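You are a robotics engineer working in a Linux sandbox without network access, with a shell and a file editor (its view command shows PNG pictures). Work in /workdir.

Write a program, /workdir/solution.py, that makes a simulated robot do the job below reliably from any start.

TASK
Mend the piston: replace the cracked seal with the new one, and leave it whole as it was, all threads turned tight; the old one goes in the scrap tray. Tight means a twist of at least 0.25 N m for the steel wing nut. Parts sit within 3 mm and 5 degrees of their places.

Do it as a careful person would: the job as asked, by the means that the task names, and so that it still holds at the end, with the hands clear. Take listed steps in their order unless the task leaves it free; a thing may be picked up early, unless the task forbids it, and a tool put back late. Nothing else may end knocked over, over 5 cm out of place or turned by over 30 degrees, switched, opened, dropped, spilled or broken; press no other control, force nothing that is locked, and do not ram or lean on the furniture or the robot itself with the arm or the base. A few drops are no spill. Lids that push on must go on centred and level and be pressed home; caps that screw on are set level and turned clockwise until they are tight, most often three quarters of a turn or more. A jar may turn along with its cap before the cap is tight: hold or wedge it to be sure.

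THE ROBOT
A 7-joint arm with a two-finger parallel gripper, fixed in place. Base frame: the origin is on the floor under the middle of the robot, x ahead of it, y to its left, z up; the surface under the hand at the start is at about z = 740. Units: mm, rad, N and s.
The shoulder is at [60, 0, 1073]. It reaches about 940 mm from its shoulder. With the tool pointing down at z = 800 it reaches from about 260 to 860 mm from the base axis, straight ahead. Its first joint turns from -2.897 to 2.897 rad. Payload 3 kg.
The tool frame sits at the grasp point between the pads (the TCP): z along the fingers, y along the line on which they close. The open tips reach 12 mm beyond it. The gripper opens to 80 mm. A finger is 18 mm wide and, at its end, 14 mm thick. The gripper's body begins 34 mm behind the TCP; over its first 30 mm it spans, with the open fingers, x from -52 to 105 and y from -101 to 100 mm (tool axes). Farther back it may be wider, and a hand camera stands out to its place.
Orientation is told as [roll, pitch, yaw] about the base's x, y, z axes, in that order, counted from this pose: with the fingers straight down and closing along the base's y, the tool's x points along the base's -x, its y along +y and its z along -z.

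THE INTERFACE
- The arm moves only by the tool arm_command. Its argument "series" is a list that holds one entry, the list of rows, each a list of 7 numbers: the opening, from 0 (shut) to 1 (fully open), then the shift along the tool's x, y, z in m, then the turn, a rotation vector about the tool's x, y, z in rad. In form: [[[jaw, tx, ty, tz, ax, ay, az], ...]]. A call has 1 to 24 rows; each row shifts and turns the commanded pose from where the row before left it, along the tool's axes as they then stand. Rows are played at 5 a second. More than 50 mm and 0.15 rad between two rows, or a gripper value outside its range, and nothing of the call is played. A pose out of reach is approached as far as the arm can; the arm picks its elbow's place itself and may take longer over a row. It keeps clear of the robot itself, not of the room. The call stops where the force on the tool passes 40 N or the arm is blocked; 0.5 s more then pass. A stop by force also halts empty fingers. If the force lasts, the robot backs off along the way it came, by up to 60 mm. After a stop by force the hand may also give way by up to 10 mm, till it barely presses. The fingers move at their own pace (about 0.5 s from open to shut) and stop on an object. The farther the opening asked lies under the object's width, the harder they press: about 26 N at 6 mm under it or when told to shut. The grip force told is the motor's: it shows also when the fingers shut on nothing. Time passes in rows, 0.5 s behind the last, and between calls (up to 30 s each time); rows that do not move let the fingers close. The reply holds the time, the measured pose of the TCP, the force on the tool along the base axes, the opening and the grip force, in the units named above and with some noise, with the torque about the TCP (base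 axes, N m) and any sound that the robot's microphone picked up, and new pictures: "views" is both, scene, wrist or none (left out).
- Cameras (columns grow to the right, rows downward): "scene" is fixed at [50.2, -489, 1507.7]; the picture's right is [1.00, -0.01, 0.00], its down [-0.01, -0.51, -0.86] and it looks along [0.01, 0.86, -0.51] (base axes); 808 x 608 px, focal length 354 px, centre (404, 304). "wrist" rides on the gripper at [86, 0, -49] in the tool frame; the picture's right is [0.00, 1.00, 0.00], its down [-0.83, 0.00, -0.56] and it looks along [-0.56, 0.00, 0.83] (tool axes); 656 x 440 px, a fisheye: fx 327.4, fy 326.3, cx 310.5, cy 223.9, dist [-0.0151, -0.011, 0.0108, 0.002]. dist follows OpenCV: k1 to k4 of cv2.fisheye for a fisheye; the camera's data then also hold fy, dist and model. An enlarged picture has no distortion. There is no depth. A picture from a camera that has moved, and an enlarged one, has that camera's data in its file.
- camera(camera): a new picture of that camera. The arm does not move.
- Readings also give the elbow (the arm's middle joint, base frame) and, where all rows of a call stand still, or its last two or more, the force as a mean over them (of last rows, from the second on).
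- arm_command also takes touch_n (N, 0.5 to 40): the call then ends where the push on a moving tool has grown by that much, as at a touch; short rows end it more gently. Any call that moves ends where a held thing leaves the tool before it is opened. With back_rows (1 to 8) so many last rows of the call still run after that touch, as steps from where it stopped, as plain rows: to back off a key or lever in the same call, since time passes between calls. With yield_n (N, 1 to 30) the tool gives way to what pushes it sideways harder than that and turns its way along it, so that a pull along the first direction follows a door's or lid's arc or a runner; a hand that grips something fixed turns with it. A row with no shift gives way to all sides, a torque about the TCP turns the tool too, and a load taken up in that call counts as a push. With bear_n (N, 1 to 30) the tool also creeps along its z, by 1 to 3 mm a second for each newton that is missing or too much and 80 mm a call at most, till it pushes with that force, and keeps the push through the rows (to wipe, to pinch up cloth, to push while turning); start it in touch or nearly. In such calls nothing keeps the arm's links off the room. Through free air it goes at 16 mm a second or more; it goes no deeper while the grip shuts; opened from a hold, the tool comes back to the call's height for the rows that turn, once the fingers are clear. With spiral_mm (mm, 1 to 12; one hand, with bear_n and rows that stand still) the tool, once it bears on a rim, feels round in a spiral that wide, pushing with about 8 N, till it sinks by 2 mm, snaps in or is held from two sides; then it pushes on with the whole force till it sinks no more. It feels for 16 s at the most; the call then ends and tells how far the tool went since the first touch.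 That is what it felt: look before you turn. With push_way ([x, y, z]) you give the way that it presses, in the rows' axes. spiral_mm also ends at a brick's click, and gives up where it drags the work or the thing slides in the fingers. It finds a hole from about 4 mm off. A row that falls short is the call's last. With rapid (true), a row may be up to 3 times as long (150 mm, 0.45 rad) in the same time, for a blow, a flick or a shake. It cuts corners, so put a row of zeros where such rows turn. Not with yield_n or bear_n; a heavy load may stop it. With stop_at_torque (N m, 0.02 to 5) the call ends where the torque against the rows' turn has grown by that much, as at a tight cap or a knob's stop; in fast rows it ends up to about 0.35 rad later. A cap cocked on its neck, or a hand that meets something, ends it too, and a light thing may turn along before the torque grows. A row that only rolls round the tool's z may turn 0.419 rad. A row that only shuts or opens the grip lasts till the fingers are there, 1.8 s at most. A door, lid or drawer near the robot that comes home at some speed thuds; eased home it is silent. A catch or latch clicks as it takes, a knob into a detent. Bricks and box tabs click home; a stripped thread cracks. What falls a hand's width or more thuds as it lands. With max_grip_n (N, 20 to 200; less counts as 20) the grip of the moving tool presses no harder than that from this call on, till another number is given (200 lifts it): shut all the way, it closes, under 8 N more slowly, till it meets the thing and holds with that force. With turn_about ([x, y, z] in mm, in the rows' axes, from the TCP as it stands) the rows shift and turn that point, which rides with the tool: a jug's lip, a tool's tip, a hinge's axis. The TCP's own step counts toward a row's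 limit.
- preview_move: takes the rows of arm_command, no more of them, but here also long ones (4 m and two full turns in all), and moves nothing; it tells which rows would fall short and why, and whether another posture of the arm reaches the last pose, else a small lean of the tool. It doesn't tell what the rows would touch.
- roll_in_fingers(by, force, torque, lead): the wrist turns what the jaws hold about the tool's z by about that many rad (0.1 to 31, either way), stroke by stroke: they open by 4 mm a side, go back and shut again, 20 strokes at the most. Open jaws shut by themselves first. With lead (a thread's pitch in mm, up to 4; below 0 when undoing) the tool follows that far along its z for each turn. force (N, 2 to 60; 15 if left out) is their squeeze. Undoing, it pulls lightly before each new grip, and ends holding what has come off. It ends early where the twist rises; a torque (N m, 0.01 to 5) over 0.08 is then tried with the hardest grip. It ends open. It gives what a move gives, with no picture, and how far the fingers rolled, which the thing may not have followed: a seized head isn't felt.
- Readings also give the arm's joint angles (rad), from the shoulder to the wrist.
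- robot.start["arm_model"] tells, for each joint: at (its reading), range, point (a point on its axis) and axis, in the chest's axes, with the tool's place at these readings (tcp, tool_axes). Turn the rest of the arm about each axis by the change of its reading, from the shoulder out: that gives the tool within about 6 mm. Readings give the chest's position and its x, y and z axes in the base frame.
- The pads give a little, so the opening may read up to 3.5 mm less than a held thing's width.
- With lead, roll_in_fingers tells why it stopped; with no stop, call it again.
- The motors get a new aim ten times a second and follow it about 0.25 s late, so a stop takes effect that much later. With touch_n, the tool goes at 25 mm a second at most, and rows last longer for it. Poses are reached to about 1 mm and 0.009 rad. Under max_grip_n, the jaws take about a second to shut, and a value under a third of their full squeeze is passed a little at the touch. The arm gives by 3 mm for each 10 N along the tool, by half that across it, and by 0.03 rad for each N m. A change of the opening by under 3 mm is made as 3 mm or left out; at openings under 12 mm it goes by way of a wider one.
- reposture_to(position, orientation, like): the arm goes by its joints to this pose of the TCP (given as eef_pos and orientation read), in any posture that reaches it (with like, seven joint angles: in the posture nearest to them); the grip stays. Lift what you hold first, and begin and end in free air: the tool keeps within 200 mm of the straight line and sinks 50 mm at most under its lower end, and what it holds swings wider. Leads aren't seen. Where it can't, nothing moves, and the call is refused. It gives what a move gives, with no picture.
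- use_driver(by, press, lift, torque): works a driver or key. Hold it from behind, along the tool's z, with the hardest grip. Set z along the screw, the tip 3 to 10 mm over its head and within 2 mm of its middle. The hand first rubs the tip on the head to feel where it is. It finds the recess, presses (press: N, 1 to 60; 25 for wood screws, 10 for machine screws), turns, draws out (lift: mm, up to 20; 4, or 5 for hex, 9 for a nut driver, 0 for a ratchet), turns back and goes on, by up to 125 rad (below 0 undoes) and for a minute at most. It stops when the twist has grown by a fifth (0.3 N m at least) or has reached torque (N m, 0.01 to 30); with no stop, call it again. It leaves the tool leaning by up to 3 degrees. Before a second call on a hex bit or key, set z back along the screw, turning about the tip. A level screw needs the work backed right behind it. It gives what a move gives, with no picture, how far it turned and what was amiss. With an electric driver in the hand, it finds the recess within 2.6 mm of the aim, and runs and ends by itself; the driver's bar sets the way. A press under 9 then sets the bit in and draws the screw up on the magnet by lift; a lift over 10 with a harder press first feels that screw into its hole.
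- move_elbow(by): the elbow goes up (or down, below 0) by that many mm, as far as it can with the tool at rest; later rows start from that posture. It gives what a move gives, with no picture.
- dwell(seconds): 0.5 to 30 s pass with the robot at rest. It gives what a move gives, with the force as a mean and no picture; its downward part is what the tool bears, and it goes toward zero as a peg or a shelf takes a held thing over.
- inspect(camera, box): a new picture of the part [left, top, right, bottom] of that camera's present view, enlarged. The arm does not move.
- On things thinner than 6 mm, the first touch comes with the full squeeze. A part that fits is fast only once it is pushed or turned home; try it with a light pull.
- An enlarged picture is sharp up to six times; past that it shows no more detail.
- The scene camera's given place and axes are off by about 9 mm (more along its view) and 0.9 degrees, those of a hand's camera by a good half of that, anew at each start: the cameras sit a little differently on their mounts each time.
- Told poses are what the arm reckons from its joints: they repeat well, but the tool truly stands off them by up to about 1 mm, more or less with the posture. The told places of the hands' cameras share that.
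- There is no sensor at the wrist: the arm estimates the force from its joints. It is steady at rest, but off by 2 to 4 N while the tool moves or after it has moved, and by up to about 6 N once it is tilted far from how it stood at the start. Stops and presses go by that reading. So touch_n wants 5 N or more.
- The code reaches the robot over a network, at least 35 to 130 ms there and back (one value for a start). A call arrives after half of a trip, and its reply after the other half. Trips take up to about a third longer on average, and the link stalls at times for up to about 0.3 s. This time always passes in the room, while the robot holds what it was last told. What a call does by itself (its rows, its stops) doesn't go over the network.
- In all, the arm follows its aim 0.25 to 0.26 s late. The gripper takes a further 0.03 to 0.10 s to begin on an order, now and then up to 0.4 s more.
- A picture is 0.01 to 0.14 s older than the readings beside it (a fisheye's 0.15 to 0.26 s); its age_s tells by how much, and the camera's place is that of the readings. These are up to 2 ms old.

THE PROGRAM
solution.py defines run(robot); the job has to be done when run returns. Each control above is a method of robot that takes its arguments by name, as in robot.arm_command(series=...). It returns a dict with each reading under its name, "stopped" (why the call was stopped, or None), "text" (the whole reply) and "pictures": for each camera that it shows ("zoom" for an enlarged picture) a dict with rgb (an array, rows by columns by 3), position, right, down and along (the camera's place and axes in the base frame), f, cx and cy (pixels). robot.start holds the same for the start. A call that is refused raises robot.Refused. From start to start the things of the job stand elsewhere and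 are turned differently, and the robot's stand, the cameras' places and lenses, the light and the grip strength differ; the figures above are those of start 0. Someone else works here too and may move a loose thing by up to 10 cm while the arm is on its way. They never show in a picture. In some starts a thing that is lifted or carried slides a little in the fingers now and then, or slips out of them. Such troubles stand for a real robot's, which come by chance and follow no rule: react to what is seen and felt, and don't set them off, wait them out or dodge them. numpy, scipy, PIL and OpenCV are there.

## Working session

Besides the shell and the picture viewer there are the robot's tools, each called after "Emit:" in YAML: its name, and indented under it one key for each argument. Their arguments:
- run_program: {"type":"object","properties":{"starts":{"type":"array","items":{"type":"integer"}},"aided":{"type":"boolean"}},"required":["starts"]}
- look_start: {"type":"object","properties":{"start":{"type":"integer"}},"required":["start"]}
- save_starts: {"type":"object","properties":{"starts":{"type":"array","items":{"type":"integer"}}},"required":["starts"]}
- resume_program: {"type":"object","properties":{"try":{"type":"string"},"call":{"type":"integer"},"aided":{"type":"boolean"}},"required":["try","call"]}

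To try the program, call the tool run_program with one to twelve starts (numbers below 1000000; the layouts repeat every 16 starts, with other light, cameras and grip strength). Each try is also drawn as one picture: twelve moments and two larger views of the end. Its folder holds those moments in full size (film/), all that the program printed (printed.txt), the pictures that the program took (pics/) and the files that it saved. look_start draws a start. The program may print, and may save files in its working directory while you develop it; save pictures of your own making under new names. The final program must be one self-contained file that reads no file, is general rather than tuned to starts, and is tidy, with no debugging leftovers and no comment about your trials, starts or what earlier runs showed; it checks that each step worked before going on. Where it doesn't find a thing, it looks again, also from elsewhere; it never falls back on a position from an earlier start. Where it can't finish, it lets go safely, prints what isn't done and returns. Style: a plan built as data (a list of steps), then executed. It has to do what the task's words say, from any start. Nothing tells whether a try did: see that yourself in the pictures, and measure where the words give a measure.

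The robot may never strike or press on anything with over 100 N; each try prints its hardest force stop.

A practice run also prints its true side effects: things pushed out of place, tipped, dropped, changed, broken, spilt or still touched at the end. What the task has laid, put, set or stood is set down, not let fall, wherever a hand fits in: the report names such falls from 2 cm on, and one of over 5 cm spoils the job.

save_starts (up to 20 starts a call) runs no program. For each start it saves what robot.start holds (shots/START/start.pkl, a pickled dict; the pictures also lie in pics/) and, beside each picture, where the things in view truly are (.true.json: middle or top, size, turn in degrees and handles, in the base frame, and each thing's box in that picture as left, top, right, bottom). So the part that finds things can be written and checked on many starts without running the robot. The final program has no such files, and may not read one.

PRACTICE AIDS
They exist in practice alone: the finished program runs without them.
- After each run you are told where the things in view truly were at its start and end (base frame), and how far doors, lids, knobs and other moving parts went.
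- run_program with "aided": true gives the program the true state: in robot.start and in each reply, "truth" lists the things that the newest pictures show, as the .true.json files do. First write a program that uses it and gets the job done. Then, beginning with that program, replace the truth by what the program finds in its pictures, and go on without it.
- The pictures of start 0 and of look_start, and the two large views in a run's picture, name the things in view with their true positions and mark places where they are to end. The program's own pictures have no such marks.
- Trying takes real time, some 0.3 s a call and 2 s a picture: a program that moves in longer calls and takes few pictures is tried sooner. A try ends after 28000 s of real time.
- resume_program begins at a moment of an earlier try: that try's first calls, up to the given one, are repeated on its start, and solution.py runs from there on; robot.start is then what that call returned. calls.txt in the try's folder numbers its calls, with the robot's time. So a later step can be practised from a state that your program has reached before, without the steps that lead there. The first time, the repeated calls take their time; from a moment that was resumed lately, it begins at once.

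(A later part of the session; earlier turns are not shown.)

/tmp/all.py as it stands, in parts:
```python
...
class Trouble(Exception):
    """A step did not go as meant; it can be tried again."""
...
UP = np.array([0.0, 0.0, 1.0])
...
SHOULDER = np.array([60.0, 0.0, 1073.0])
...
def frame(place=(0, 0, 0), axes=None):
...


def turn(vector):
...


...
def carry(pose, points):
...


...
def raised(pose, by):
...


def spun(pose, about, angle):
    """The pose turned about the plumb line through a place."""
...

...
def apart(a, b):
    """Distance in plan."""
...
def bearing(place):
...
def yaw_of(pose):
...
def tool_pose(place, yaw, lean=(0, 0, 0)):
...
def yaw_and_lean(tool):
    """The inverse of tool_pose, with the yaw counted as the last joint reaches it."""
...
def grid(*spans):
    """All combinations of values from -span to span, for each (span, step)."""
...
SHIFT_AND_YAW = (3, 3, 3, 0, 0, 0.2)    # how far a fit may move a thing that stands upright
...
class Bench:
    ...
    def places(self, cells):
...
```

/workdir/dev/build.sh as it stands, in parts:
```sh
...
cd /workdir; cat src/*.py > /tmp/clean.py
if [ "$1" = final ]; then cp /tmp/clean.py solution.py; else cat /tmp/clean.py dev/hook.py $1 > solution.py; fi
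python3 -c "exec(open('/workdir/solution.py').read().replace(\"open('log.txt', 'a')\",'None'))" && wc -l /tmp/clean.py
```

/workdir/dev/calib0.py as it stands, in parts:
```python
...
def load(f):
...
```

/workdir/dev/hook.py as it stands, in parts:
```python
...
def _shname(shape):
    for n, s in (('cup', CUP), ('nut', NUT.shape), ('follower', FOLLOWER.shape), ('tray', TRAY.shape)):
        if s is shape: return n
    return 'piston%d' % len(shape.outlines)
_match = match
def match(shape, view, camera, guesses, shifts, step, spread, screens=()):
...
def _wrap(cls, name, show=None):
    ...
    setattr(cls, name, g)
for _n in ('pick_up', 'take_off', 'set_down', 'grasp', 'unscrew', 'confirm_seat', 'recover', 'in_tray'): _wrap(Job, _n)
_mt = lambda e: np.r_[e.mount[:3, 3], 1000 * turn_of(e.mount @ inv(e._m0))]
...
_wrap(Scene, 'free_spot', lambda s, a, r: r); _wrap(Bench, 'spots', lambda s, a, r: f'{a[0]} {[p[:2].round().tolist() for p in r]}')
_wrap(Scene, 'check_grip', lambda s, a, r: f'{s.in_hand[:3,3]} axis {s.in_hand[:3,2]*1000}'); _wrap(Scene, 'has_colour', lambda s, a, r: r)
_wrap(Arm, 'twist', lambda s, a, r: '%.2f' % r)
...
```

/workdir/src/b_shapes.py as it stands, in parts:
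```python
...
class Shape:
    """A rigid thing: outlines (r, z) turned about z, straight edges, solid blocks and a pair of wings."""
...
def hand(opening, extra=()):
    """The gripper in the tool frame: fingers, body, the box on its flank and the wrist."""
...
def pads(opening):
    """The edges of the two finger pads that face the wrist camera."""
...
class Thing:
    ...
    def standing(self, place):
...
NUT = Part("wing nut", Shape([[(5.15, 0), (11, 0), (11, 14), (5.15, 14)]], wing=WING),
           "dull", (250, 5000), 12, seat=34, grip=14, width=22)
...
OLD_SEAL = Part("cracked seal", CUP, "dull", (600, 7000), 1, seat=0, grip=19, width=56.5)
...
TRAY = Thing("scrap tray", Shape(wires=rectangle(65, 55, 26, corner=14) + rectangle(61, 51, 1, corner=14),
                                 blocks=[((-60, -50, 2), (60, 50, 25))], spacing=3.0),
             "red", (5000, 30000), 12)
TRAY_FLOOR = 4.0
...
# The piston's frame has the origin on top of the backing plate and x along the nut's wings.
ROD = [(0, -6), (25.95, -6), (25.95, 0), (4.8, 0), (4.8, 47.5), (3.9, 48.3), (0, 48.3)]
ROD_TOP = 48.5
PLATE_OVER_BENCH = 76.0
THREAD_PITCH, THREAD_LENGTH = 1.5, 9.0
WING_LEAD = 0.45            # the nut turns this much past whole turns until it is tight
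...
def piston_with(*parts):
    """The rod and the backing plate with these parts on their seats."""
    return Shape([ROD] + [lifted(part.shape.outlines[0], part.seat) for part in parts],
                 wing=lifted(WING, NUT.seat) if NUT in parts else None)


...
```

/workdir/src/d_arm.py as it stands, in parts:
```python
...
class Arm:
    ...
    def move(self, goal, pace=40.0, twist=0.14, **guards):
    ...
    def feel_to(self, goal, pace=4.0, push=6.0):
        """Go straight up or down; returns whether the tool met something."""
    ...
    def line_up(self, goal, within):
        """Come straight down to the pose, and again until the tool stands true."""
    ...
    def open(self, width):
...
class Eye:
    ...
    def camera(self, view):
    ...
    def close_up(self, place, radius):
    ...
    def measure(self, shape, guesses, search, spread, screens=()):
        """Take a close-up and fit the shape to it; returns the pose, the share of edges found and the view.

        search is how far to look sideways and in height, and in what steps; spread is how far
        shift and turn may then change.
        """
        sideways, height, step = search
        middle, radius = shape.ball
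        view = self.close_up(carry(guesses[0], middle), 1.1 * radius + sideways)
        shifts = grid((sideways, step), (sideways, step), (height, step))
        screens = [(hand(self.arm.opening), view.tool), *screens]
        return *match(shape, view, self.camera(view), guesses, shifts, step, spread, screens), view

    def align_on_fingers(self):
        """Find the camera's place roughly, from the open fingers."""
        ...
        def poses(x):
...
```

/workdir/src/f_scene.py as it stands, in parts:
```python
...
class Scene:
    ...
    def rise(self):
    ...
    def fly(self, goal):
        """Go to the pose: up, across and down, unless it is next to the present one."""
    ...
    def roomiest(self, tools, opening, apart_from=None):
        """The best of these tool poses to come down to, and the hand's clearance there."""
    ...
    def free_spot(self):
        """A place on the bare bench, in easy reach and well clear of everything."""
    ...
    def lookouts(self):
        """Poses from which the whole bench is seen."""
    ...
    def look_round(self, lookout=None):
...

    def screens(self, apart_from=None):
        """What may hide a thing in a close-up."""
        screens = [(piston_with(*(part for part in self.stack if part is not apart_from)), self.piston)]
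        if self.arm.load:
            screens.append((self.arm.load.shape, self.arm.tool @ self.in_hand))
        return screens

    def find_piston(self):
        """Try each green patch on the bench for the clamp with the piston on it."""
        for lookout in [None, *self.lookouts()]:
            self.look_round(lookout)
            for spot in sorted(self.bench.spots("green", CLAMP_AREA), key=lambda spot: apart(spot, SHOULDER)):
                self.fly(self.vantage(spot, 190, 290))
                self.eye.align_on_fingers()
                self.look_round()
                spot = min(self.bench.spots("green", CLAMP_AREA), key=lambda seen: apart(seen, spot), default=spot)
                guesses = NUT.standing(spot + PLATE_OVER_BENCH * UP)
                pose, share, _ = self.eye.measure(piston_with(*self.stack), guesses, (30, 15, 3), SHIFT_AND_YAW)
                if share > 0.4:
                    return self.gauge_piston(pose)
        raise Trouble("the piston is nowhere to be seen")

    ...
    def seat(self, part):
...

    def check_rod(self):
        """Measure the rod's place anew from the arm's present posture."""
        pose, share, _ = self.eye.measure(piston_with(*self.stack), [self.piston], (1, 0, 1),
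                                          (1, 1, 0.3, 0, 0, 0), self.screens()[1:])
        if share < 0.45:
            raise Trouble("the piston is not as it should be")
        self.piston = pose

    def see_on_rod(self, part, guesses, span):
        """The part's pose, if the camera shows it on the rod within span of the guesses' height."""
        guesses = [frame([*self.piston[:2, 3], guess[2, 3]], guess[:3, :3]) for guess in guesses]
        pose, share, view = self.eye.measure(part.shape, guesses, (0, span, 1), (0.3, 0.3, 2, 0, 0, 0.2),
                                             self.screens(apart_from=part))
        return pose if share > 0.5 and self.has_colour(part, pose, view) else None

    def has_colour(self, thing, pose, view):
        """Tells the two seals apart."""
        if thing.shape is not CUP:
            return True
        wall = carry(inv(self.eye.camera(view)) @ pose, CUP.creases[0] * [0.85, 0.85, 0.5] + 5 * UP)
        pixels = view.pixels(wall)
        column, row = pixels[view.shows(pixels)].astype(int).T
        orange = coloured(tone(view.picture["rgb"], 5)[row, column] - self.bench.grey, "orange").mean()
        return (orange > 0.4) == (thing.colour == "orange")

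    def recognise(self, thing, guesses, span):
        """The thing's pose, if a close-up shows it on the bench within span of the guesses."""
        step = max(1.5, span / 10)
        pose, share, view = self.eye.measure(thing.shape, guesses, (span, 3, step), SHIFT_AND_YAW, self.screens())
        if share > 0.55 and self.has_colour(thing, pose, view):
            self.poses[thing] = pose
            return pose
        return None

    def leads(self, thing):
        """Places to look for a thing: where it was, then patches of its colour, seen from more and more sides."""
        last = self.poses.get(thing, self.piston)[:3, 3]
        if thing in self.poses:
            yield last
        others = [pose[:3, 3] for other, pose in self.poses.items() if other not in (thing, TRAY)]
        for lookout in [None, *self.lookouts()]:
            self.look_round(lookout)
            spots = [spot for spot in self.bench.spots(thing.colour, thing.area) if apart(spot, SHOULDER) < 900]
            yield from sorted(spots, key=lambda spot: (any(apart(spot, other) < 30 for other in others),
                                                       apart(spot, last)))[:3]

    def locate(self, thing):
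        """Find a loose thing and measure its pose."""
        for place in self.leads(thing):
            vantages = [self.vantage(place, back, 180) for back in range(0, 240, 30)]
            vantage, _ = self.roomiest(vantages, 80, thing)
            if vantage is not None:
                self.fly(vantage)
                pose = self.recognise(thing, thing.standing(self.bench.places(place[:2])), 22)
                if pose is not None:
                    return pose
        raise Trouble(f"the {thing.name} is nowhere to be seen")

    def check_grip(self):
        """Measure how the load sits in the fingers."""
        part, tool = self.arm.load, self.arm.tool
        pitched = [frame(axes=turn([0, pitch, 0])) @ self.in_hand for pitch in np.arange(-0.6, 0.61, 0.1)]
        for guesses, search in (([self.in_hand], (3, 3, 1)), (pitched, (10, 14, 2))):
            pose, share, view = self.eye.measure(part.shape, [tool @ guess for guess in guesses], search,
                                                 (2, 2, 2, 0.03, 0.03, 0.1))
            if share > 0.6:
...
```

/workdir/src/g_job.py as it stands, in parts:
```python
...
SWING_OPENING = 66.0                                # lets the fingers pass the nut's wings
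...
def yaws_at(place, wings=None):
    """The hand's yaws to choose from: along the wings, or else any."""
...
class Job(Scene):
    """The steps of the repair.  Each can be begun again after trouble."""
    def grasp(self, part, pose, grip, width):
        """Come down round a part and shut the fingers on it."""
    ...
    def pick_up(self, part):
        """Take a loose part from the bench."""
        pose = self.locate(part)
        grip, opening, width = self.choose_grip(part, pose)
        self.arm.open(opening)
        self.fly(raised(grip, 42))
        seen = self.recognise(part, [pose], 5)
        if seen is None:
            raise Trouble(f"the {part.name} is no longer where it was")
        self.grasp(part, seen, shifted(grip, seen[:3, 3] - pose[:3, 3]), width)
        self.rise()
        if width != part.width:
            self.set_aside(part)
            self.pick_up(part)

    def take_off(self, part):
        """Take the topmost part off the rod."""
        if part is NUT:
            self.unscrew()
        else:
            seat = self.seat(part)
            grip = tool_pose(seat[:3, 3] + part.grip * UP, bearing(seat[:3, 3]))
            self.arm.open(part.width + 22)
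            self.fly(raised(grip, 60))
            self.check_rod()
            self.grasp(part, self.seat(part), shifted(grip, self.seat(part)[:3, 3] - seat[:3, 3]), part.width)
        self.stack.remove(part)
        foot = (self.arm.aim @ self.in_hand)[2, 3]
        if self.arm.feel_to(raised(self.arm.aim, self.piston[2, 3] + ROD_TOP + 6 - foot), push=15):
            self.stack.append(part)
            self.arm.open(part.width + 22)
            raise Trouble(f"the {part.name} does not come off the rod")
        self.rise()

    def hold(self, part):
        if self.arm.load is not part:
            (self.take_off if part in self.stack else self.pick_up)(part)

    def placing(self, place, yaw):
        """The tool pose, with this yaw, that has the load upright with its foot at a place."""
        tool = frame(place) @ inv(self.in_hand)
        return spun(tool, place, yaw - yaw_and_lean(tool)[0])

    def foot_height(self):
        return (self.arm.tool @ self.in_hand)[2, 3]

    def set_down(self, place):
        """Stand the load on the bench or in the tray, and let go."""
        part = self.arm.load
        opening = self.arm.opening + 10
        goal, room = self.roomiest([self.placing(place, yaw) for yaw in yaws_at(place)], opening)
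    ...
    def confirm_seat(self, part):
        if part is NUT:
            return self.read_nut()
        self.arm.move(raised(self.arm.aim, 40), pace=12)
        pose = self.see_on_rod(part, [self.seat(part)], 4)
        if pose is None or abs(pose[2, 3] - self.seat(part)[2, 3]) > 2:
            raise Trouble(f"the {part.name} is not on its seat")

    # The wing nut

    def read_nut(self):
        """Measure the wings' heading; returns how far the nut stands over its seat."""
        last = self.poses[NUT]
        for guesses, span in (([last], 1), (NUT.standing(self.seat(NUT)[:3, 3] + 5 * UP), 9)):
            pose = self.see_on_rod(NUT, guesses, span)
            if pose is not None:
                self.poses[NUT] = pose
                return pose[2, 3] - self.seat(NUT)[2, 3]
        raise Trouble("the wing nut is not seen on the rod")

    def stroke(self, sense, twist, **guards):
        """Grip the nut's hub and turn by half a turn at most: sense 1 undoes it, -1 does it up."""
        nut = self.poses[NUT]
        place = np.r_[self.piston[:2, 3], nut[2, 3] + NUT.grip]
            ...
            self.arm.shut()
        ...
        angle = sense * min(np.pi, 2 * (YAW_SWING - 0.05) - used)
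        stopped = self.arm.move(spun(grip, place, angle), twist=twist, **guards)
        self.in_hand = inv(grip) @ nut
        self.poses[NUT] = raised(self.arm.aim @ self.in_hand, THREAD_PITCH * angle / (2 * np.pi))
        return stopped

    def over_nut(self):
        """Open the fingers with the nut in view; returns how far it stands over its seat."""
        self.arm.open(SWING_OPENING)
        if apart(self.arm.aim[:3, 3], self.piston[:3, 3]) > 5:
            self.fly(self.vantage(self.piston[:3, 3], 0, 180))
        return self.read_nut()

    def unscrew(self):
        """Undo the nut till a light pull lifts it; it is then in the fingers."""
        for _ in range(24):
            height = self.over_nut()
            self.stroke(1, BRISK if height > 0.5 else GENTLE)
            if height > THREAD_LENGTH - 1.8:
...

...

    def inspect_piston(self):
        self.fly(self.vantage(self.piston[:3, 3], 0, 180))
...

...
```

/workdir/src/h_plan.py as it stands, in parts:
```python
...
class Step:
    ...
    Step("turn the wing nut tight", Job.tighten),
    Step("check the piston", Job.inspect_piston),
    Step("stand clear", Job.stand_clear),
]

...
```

View /tmp/v.png

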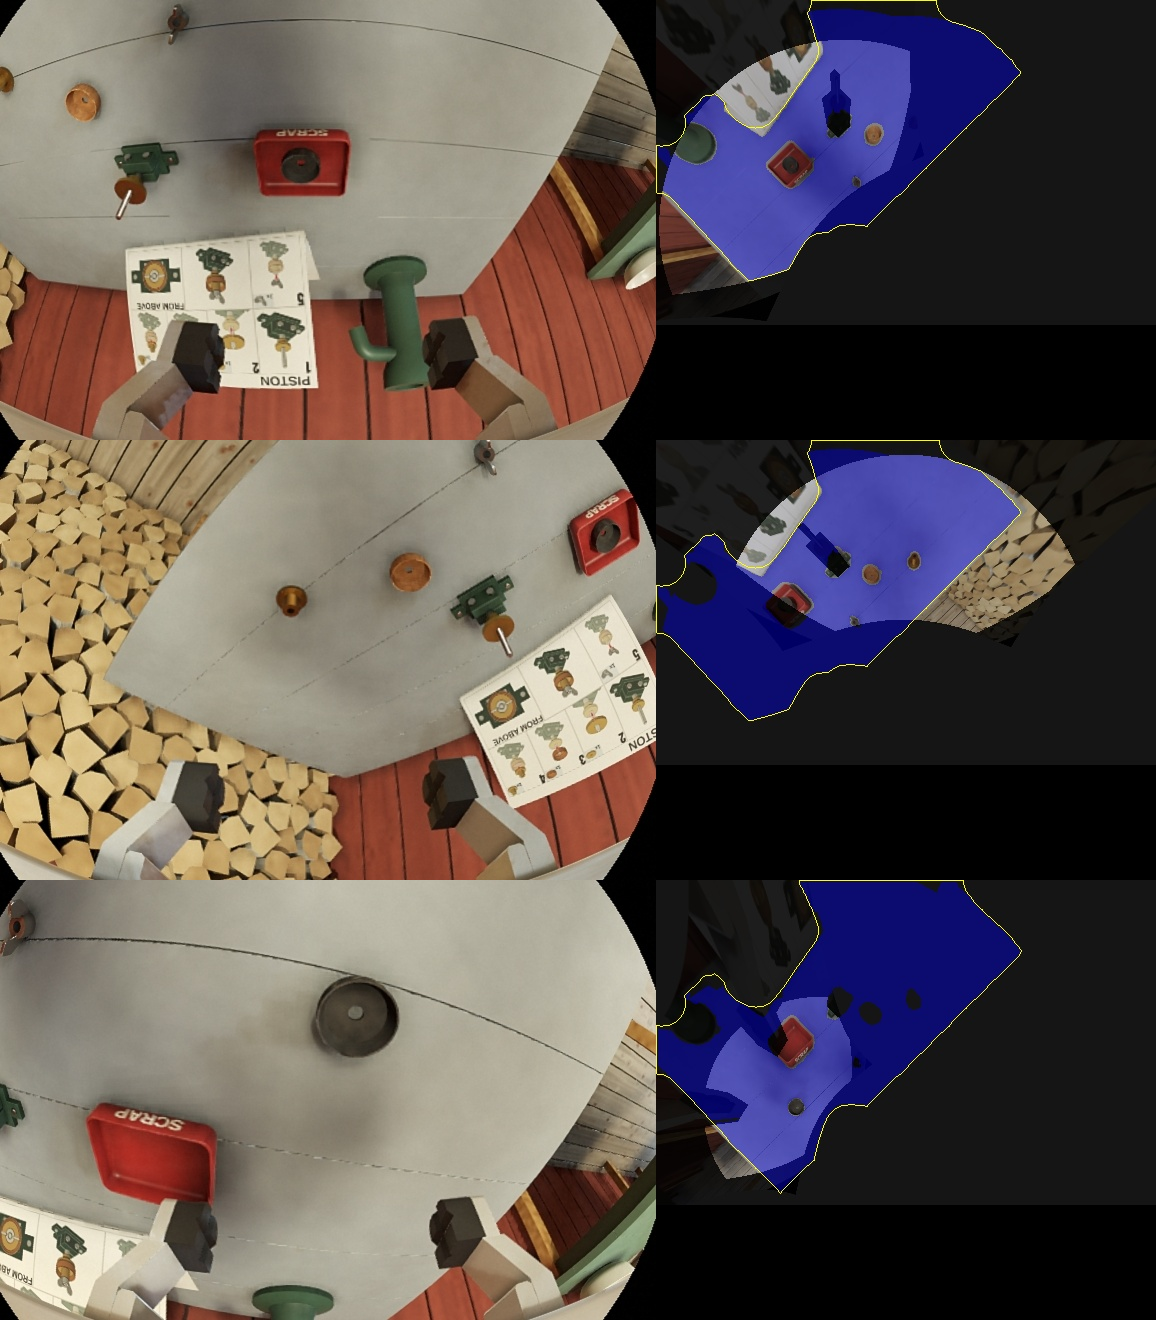

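```bash
cd /workdir && python3 - <<'EOF'
def sub(p,*pairs):
    s=open(p).read()
    for a,b in pairs:
        assert s.count(a)==1,(p,a,s.count(a))
        s=s.replace(a,b)
    open(p,'w').write(s)
def between(p,a,b,new):
    s=open(p).read(); i=s.index(a); j=s.index(b,i) if b else len(s)
    open(p,'w').write(s[:i]+new+s[j:])
sub('src/b_shapes.py',
('''ROD = [(0, -6), (25.95, -6), (25.95, 0), (4.8, 0), (4.8, 47.5), (3.9, 48.3), (0, 48.3)]
ROD_TOP = 48.5
''','''ROD_TOP = 48.0
ROD = Shape([[(0, 0), (4.8, 0), (4.8, 47.1), (3.9, ROD_TOP), (0, ROD_TOP)]], spacing=0.7)
PLATE = [(0, -6), (25.95, -6), (25.95, 0), (0, 0)]
'''),
("return Shape([ROD] + [lifted","return Shape([PLATE, *ROD.outlines] + [lifted"))
sub('src/d_arm.py',
('''        shifts = grid((sideways, step), (sideways, step), (height, step))
        screens = [(hand(self.arm.opening), view.tool), *screens]
        return *match(shape, view, self.camera(view), guesses, shifts, step, spread, screens), view
''','''        screens = [(hand(self.arm.opening), view.tool), *screens]
        spans = sideways, sideways, height
        return *match(shape, view, self.camera(view), guesses, spans, step, spread, screens), view
'''))
between('src/f_scene.py','    def screens(','    def find_piston','''    def screens(self, apart_from):
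        """What may hide a thing in a close-up."""
        screens = [(part.shape, self.poses[part]) for part in self.stack if part is not apart_from]
        if apart_from is not ROD:
            screens.append((piston_with(), self.piston))
        if self.arm.load:
            screens.append((self.arm.load.shape, self.arm.tool @ self.in_hand))
        return screens

''')
between('src/f_scene.py','    def check_rod','    def has_colour','''    def check_rod(self):
        """Measure the rod's place anew from the arm's present posture."""
        pose, share, _ = self.eye.measure(ROD, [self.piston], (2, 0, 0.8), (1, 1, 0, 0, 0, 0), self.screens(ROD))
        if share < 0.4:
            raise Trouble("the rod's end is not clear in the picture")
        self.piston = pose

    def see_on_rod(self, part, guesses, span):
        """Whether the camera shows the part on the rod, within span of the guesses' height."""
        guesses = [frame([*self.piston[:2, 3], guess[2, 3]], guess[:3, :3]) for guess in guesses]
        sideways, spread = (0, (0.3, 0.3, 2, 0, 0, 0.2)) if part is NUT else (1.5, (1, 1, 2, 0.02, 0.02, 0))
        pose, share, view = self.eye.measure(part.shape, guesses, (sideways, span, 1.5), spread, self.screens(part))
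        seen = share > 0.5 and self.has_colour(part, pose, view)
        if seen:
            self.poses[part] = pose
        return seen

    def over_seat(self, part):
        return self.poses[part][2, 3] - self.seat(part)[2, 3]

''')
between('src/f_scene.py','    def recognise',None,'''    def recognise(self, thing, guesses, span):
        """The thing's pose, if a close-up shows it within span of the guesses."""
        search = span, 0, max(1.2, span / 12)
        pose, share, view = self.eye.measure(thing.shape, guesses, search, SHIFT_AND_YAW, self.screens(thing))
        if share > 0.55 and self.has_colour(thing, pose, view):
            self.poses[thing] = pose
            return pose
        return None

    def resting(self, thing, place):
        """The poses that a thing may have about a place, on the bench or in the tray."""
        by_tray = thing is not TRAY and TRAY in self.poses and apart(place, self.poses[TRAY][:3, 3]) < 90
        return [pose for level in ((0, TRAY_FLOOR) if by_tray else (0,))
                for pose in thing.standing(self.bench.places(place[:2]) + level * UP)]

    def leads(self, thing):
        """Places to look for a thing: where it was, then patches of its colour, seen from more and more sides."""
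        last = self.poses.get(thing, self.piston)[:3, 3]
        if thing in self.poses:
            yield last
        others = [pose[:3, 3] for other, pose in self.poses.items() if other not in (thing, TRAY)]
        for lookout in [None, *self.lookouts()]:
            self.look_round(lookout)
            spots = [spot for spot in self.bench.spots(thing.colour, thing.area) if apart(spot, SHOULDER) < 900]
            yield from sorted(spots, key=lambda spot: (any(apart(spot, other) < 30 for other in others),
                                                       apart(spot, last)))[:3]
            if thing is not TRAY and TRAY in self.poses and apart(last, self.poses[TRAY][:3, 3]) < 150:
                yield self.poses[TRAY][:3, 3]

    def locate(self, thing):
        """Find a loose thing and measure its pose."""
        tried = []
        for place in self.leads(thing):
            vantages = [self.vantage(place, back, 180) for back in range(0, 240, 30)]
            vantage, _ = self.roomiest(vantages, 80, thing)
            if vantage is not None and not any(apart(place, other) < 12 for other in tried):
                tried.append(place)
                self.fly(vantage)
                pose = self.recognise(thing, self.resting(thing, place), 32)
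                if pose is not None:
                    return pose
        raise Trouble(f"the {thing.name} is nowhere to be seen")

    def check_grip(self):
        """Measure how the load sits in the fingers; it may have slid and turned between the pads."""
        part = self.arm.load
        middle, radius = part.shape.ball
        view = self.eye.close_up(carry(self.arm.tool @ self.in_hand, middle), 1.1 * radius + 5)
        guesses = [frame(axes=turn([0, pitch, 0])) @ self.in_hand @ frame(axes=turn(yaw * UP))
                   for pitch, yaw in grid((0.6, 0.075), (0.4 if part is NUT else 0, 0.075))]
        pose, share = match(part.shape, view, self.eye.mount, guesses, (9, 0, 12), 1.5, (1, 1, 1, 0.02, 0.1, 0.15),
                            [(hand(self.arm.opening), np.eye(4))])
        if share < 0.55:
            raise Trouble(f"the {part.name} is not clear in the fingers")
        self.in_hand = pose
''')
between('src/g_job.py','        self.rise()\n        if width != part.width','    # The wing nut','''        self.rise()

    def take_off(self, part):
        """Take the topmost part off the rod."""
        if part is NUT:
            self.unscrew()
        else:
            self.arm.open(part.width + 22)
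            self.fly(self.vantage(self.piston[:3, 3], 0, 170))
            if not self.see_on_rod(part, [self.poses[part]], 3):
                raise Trouble(f"the {part.name} is not seen on the rod")
            pose = self.poses[part]
            self.grasp(part, pose, tool_pose(pose[:3, 3] + part.grip * UP, bearing(pose[:3, 3])), part.width)
        self.stack.remove(part)
        foot = (self.arm.aim @ self.in_hand)[2, 3]
        if self.arm.feel_to(raised(self.arm.aim, self.piston[2, 3] + ROD_TOP + 6 - foot), push=15):
            self.stack.append(part)
            self.arm.open(part.width + 22)
            raise Trouble(f"the {part.name} does not come off the rod")
        self.rise()

    def hold(self, part):
        if self.arm.load is not part:
            (self.take_off if part in self.stack else self.pick_up)(part)
        self.check_grip()

    def placing(self, place, yaw):
        """The tool pose, with this yaw, that has the load upright with its foot at a place."""
        tool = frame(place) @ inv(self.in_hand)
        return spun(tool, place, yaw - yaw_and_lean(tool)[0])

    def foot_height(self):
        return (self.arm.tool @ self.in_hand)[2, 3]

    def bring_over(self, place):
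        goal, room = self.roomiest([self.placing(place, yaw) for yaw in yaws_at(place)], self.arm.opening + 10)
        if room < 2:
            raise Trouble(f"the hand does not fit in where the {self.arm.load.name} is to go")
        self.fly(raised(goal, 40))
        self.check_grip()

    def set_down(self, place):
        """Lower the load onto the place below it, and let go."""
        part = self.arm.load
        goal = self.placing(place, yaw_and_lean(self.arm.aim)[0])
        self.arm.feel_to(raised(goal, -6))
        if abs(self.foot_height() - place[2]) > 3:
            raise Trouble(f"the {part.name} did not come down where it should")
        self.poses[part] = self.arm.tool @ self.in_hand
        self.arm.open(self.arm.opening + 10)
        self.arm.move(raised(self.arm.aim, 45), pace=12)
        if self.recognise(part, part.standing(place), 6) is None:
            raise Trouble(f"the {part.name} does not stand where it was put")

    def set_aside(self, part):
        self.hold(part)
        spot = self.free_spot()
        for _ in range(3):
            self.fly(self.vantage(spot, 0, 200))
            self.look_round()
            if self.bench.room().flat[apart(self.bench.cells, spot).argmin()] > 60:
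                break
            spot = self.free_spot()
        self.bring_over(spot)
        self.set_down(spot)

    def scrap(self, part):
        self.hold(part)
        tray = self.locate(TRAY)
        self.bring_over(tray[:3, 3] + TRAY_FLOOR * UP)
        if self.recognise(TRAY, [tray], 5) is None:
            raise Trouble("the tray is no longer where it was")
        self.set_down(self.poses[TRAY][:3, 3] + TRAY_FLOOR * UP)

    def held_square(self):
        return abs(self.in_hand[1, 3]) < 5 and norm(self.in_hand[:2, 2]) < 0.14

    def put_on(self, part):
        """Bring a part over the rod, slide it down and let go; the nut goes as far as its thread."""
        self.hold(part)
        if not self.held_square():
            self.set_aside(part)
            self.hold(part)
        top = self.piston[:3, 3] + ROD_TOP * UP
        yaws = yaws_at(top, yaw_of(self.piston) + WING_LEAD if part is NUT else None)
        goal, _ = self.roomiest([self.placing(top + 40 * UP, yaw) for yaw in yaws], self.arm.opening)
        if goal is None:
            raise Trouble("the rod is out of reach")
        yaw = yaw_and_lean(goal)[0]
        self.fly(goal)
        self.check_rod()
        for _ in range(4):
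            self.arm.line_up(self.placing(self.piston[:3, 3] + (ROD_TOP + 6) * UP, yaw), within=0.3)
            self.check_grip()
            if apart((self.arm.tool @ self.in_hand)[:3, 3], self.piston[:3, 3]) < 0.45:
                break
        rest = self.seat(part)[:3, 3] + (THREAD_LENGTH if part is NUT else 0) * UP
        self.arm.feel_to(self.placing(rest - 4 * UP, yaw), pace=3)
        if self.foot_height() > rest[2] + 2.5:
            raise Trouble(f"the {part.name} did not go down the rod")
        self.poses[part] = self.arm.tool @ self.in_hand
        self.stack.append(part)
        self.arm.open(SWING_OPENING if part is NUT else part.width + 22)

    def seated(self, part):
        """Whether a look shows the part on the rod, as far down as it slides."""
        if part not in self.stack:
            return False
        if part is NUT:
            return self.over_nut() < THREAD_LENGTH + 2
        self.fly(self.vantage(self.piston[:3, 3], 0, 160))
        if not self.see_on_rod(part, [self.poses[part]], 4):
            raise Trouble(f"the {part.name} is not seen on the rod")
        return abs(self.over_seat(part)) < 2

    def fit(self, part):
        if not self.seated(part):
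            self.put_on(part)
            if not self.seated(part):
                raise Trouble(f"the {part.name} is not on its seat")

''')
between('src/g_job.py','    def read_nut','    def stroke','''    def over_nut(self):
        """Open the fingers and measure the wings' heading; returns how far the nut stands over its seat."""
        if self.arm.jaws != SWING_OPENING:
            self.arm.open(SWING_OPENING)
        if apart(self.arm.aim[:3, 3], self.piston[:3, 3]) > 5:
            self.fly(self.vantage(self.piston[:3, 3], 0, 180))
        if not (self.see_on_rod(NUT, [self.poses[NUT]], 1.5)
                or self.see_on_rod(NUT, NUT.standing(self.seat(NUT)[:3, 3] + 5 * UP), 9)):
            raise Trouble("the wing nut is not seen on the rod")
        return self.over_seat(NUT)

''')
between('src/g_job.py','    def over_nut(self):\n        """Open the fingers with','    def unscrew','')
sub('src/g_job.py',
('''        stopped = self.arm.move(spun(grip, place, angle), twist=twist, **guards)
        self.in_hand = inv(grip) @ nut
        self.poses[NUT] = raised(self.arm.aim @ self.in_hand, THREAD_PITCH * angle / (2 * np.pi))
''','''        goal = raised(spun(grip, place, angle), THREAD_PITCH * angle / (2 * np.pi))
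        stopped = self.arm.move(goal, twist=twist, **guards)
        self.in_hand = inv(grip) @ nut
        self.poses[NUT] = self.arm.aim @ self.in_hand
'''))
between('src/g_job.py','    def inspect_piston',None,'''    def inspect_tray(self):
        """See that the cracked seal is still in the tray, or put it there."""
        seal = self.locate(OLD_SEAL)
        if (abs((inv(self.locate(TRAY)) @ seal)[:2, 3]) > 45).any():
            self.scrap(OLD_SEAL)

    def inspect_piston(self):
        self.fly(self.vantage(self.piston[:3, 3], 0, 180))
        if abs(self.over_nut()) > 1.5:
            raise Trouble("the wing nut is not down on the follower")

    def stand_clear(self):
        self.fly(self.vantage(self.piston[:3, 3], 250, 330))

    def recover(self, trouble):
        """Free the hand and lift it clear, ready for another go; a lost part may have slid down the rod."""
        place = self.arm.tool[:3, 3]
        if isinstance(trouble, Slip):
            self.poses[trouble.part] = frame(self.bench.places(place[:2]))
        if self.arm.load is None and self.arm.jaws == 0:
            self.arm.open(self.arm.opening + 25)
        self.rise()
        if isinstance(trouble, Slip) and apart(place, self.piston[:3, 3]) < 60:
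            part = trouble.part
            self.arm.open(80)
            self.fly(self.vantage(self.piston[:3, 3], 0, 190))
            if self.see_on_rod(part, part.standing(self.piston[:3, 3] + 24 * UP), 26):
                self.stack.append(part)

    def let_go(self):
        if self.arm.load:
            self.set_aside(self.arm.load)
        self.rise()


''')
sub('src/h_plan.py',('''    Step("check the piston", Job.inspect_piston),
''','''    Step("check the piston", Job.inspect_piston),
    Step("check the scrap tray", Job.inspect_tray),
'''))
sub('dev/hook.py',("('tray', TRAY.shape))","('tray', TRAY.shape), ('rod', ROD))"),("'confirm_seat', 'recover', 'in_tray'","'put_on', 'seated', 'recover', 'bring_over'"),
("return 'piston%d' % len(shape.outlines)","return 'piston'"),
("_wrap(Scene, 'has_colour', lambda s, a, r: r)","_wrap(Scene, 'has_colour', lambda s, a, r: r) if 0 else 0"))
EOF
dev/build.sh
```

```text
1299 /tmp/clean.py
```

Emit:
run_program:
  starts: [2,11]
  aided: true

```text
start 2: the program ran to its end; ended at 640 s after 450 calls; force stops 0; side effects: none; picture: runs/012_start2/film.png
truly, at the start (base frame, mm): backing plate middle [693.0, 269.0, 813.0], turned -45.0 degrees; new seal middle [650.0, 134.0, 749.0], turned -143.0 degrees; brass follower middle [693.0, 269.0, 835.0], turned -45.0 degrees; steel wing nut middle [693.0, 269.0, 864.0], turned -45.0 degrees; cracked seal middle [693.0, 269.0, 825.0], turned -45.0 degrees; scrap tray top [523.0, 453.0, 744.0], turned -45.0 degrees; scrap tray middle [523.0, 453.0, 754.0], turned -45.0 degrees
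truly, at the end (base frame, mm): backing plate middle [693.0, 269.0, 813.0], turned -45.0 degrees; new seal middle [693.0, 269.0, 825.0], turned -163.0 degrees; brass follower middle [694.0, 269.0, 835.0], turned -45.0 degrees; steel wing nut middle [693.0, 269.0, 864.0], turned -59.0 degrees; cracked seal middle [526.0, 453.0, 753.0], turned -54.0 degrees; scrap tray top [523.0, 453.0, 744.0], turned -45.0 degrees; scrap tray middle [523.0, 453.0, 754.0], turned -45.0 degrees
Trouble: the follower slipped out of the fingers.
The piston has its new seal, and the cracked one is in the scrap tray.

start 11: the program ran to its end; ended at 428 s after 313 calls; force stops 0; side effects: none; picture: runs/012_start11/film.png
truly, at the start (base frame, mm): backing plate middle [680.0, -100.0, 813.0], turned -90.0 degrees; new seal middle [491.0, -164.0, 749.0], turned 74.0 degrees; brass follower middle [680.0, -100.0, 835.0], turned -90.0 degrees; steel wing nut middle [680.0, -100.0, 864.0], turned -90.0 degrees; cracked seal middle [680.0, -100.0, 825.0], turned -90.0 degrees; scrap tray top [690.0, 150.0, 744.0], turned -90.0 degrees
truly, at the end (base frame, mm): backing plate middle [680.0, -100.0, 813.0], turned -90.0 degrees; new seal middle [680.0, -101.0, 825.0], turned 101.0 degrees; brass follower middle [681.0, -101.0, 835.0], turned -62.0 degrees; steel wing nut middle [666.0, -196.0, 754.0], turned 141.0 degrees; cracked seal middle [693.0, 148.0, 753.0], turned -108.0 degrees; scrap tray top [690.0, 150.0, 744.0], turned -90.0 degrees; leaflet middle [906.0, -142.0, 873.0], turned -85.0 degrees; scrap tray middle [690.0, 150.0, 754.0], turned -90.0 degrees
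Trouble: the follower slipped out of the fingers.
Trouble: the wing nut slipped out of the fingers.
Trouble: the hand does not fit in at the wing nut.
Trouble: the hand does not fit in at the wing nut.
Trouble: the hand does not fit in at the wing nut.
Trouble: the hand does not fit in at the wing nut.
Trouble: the hand does not fit in at the wing nut.
Not done: put the wing nut back; turn the wing nut tight; check the piston; check the scrap tray; stand clear.
```

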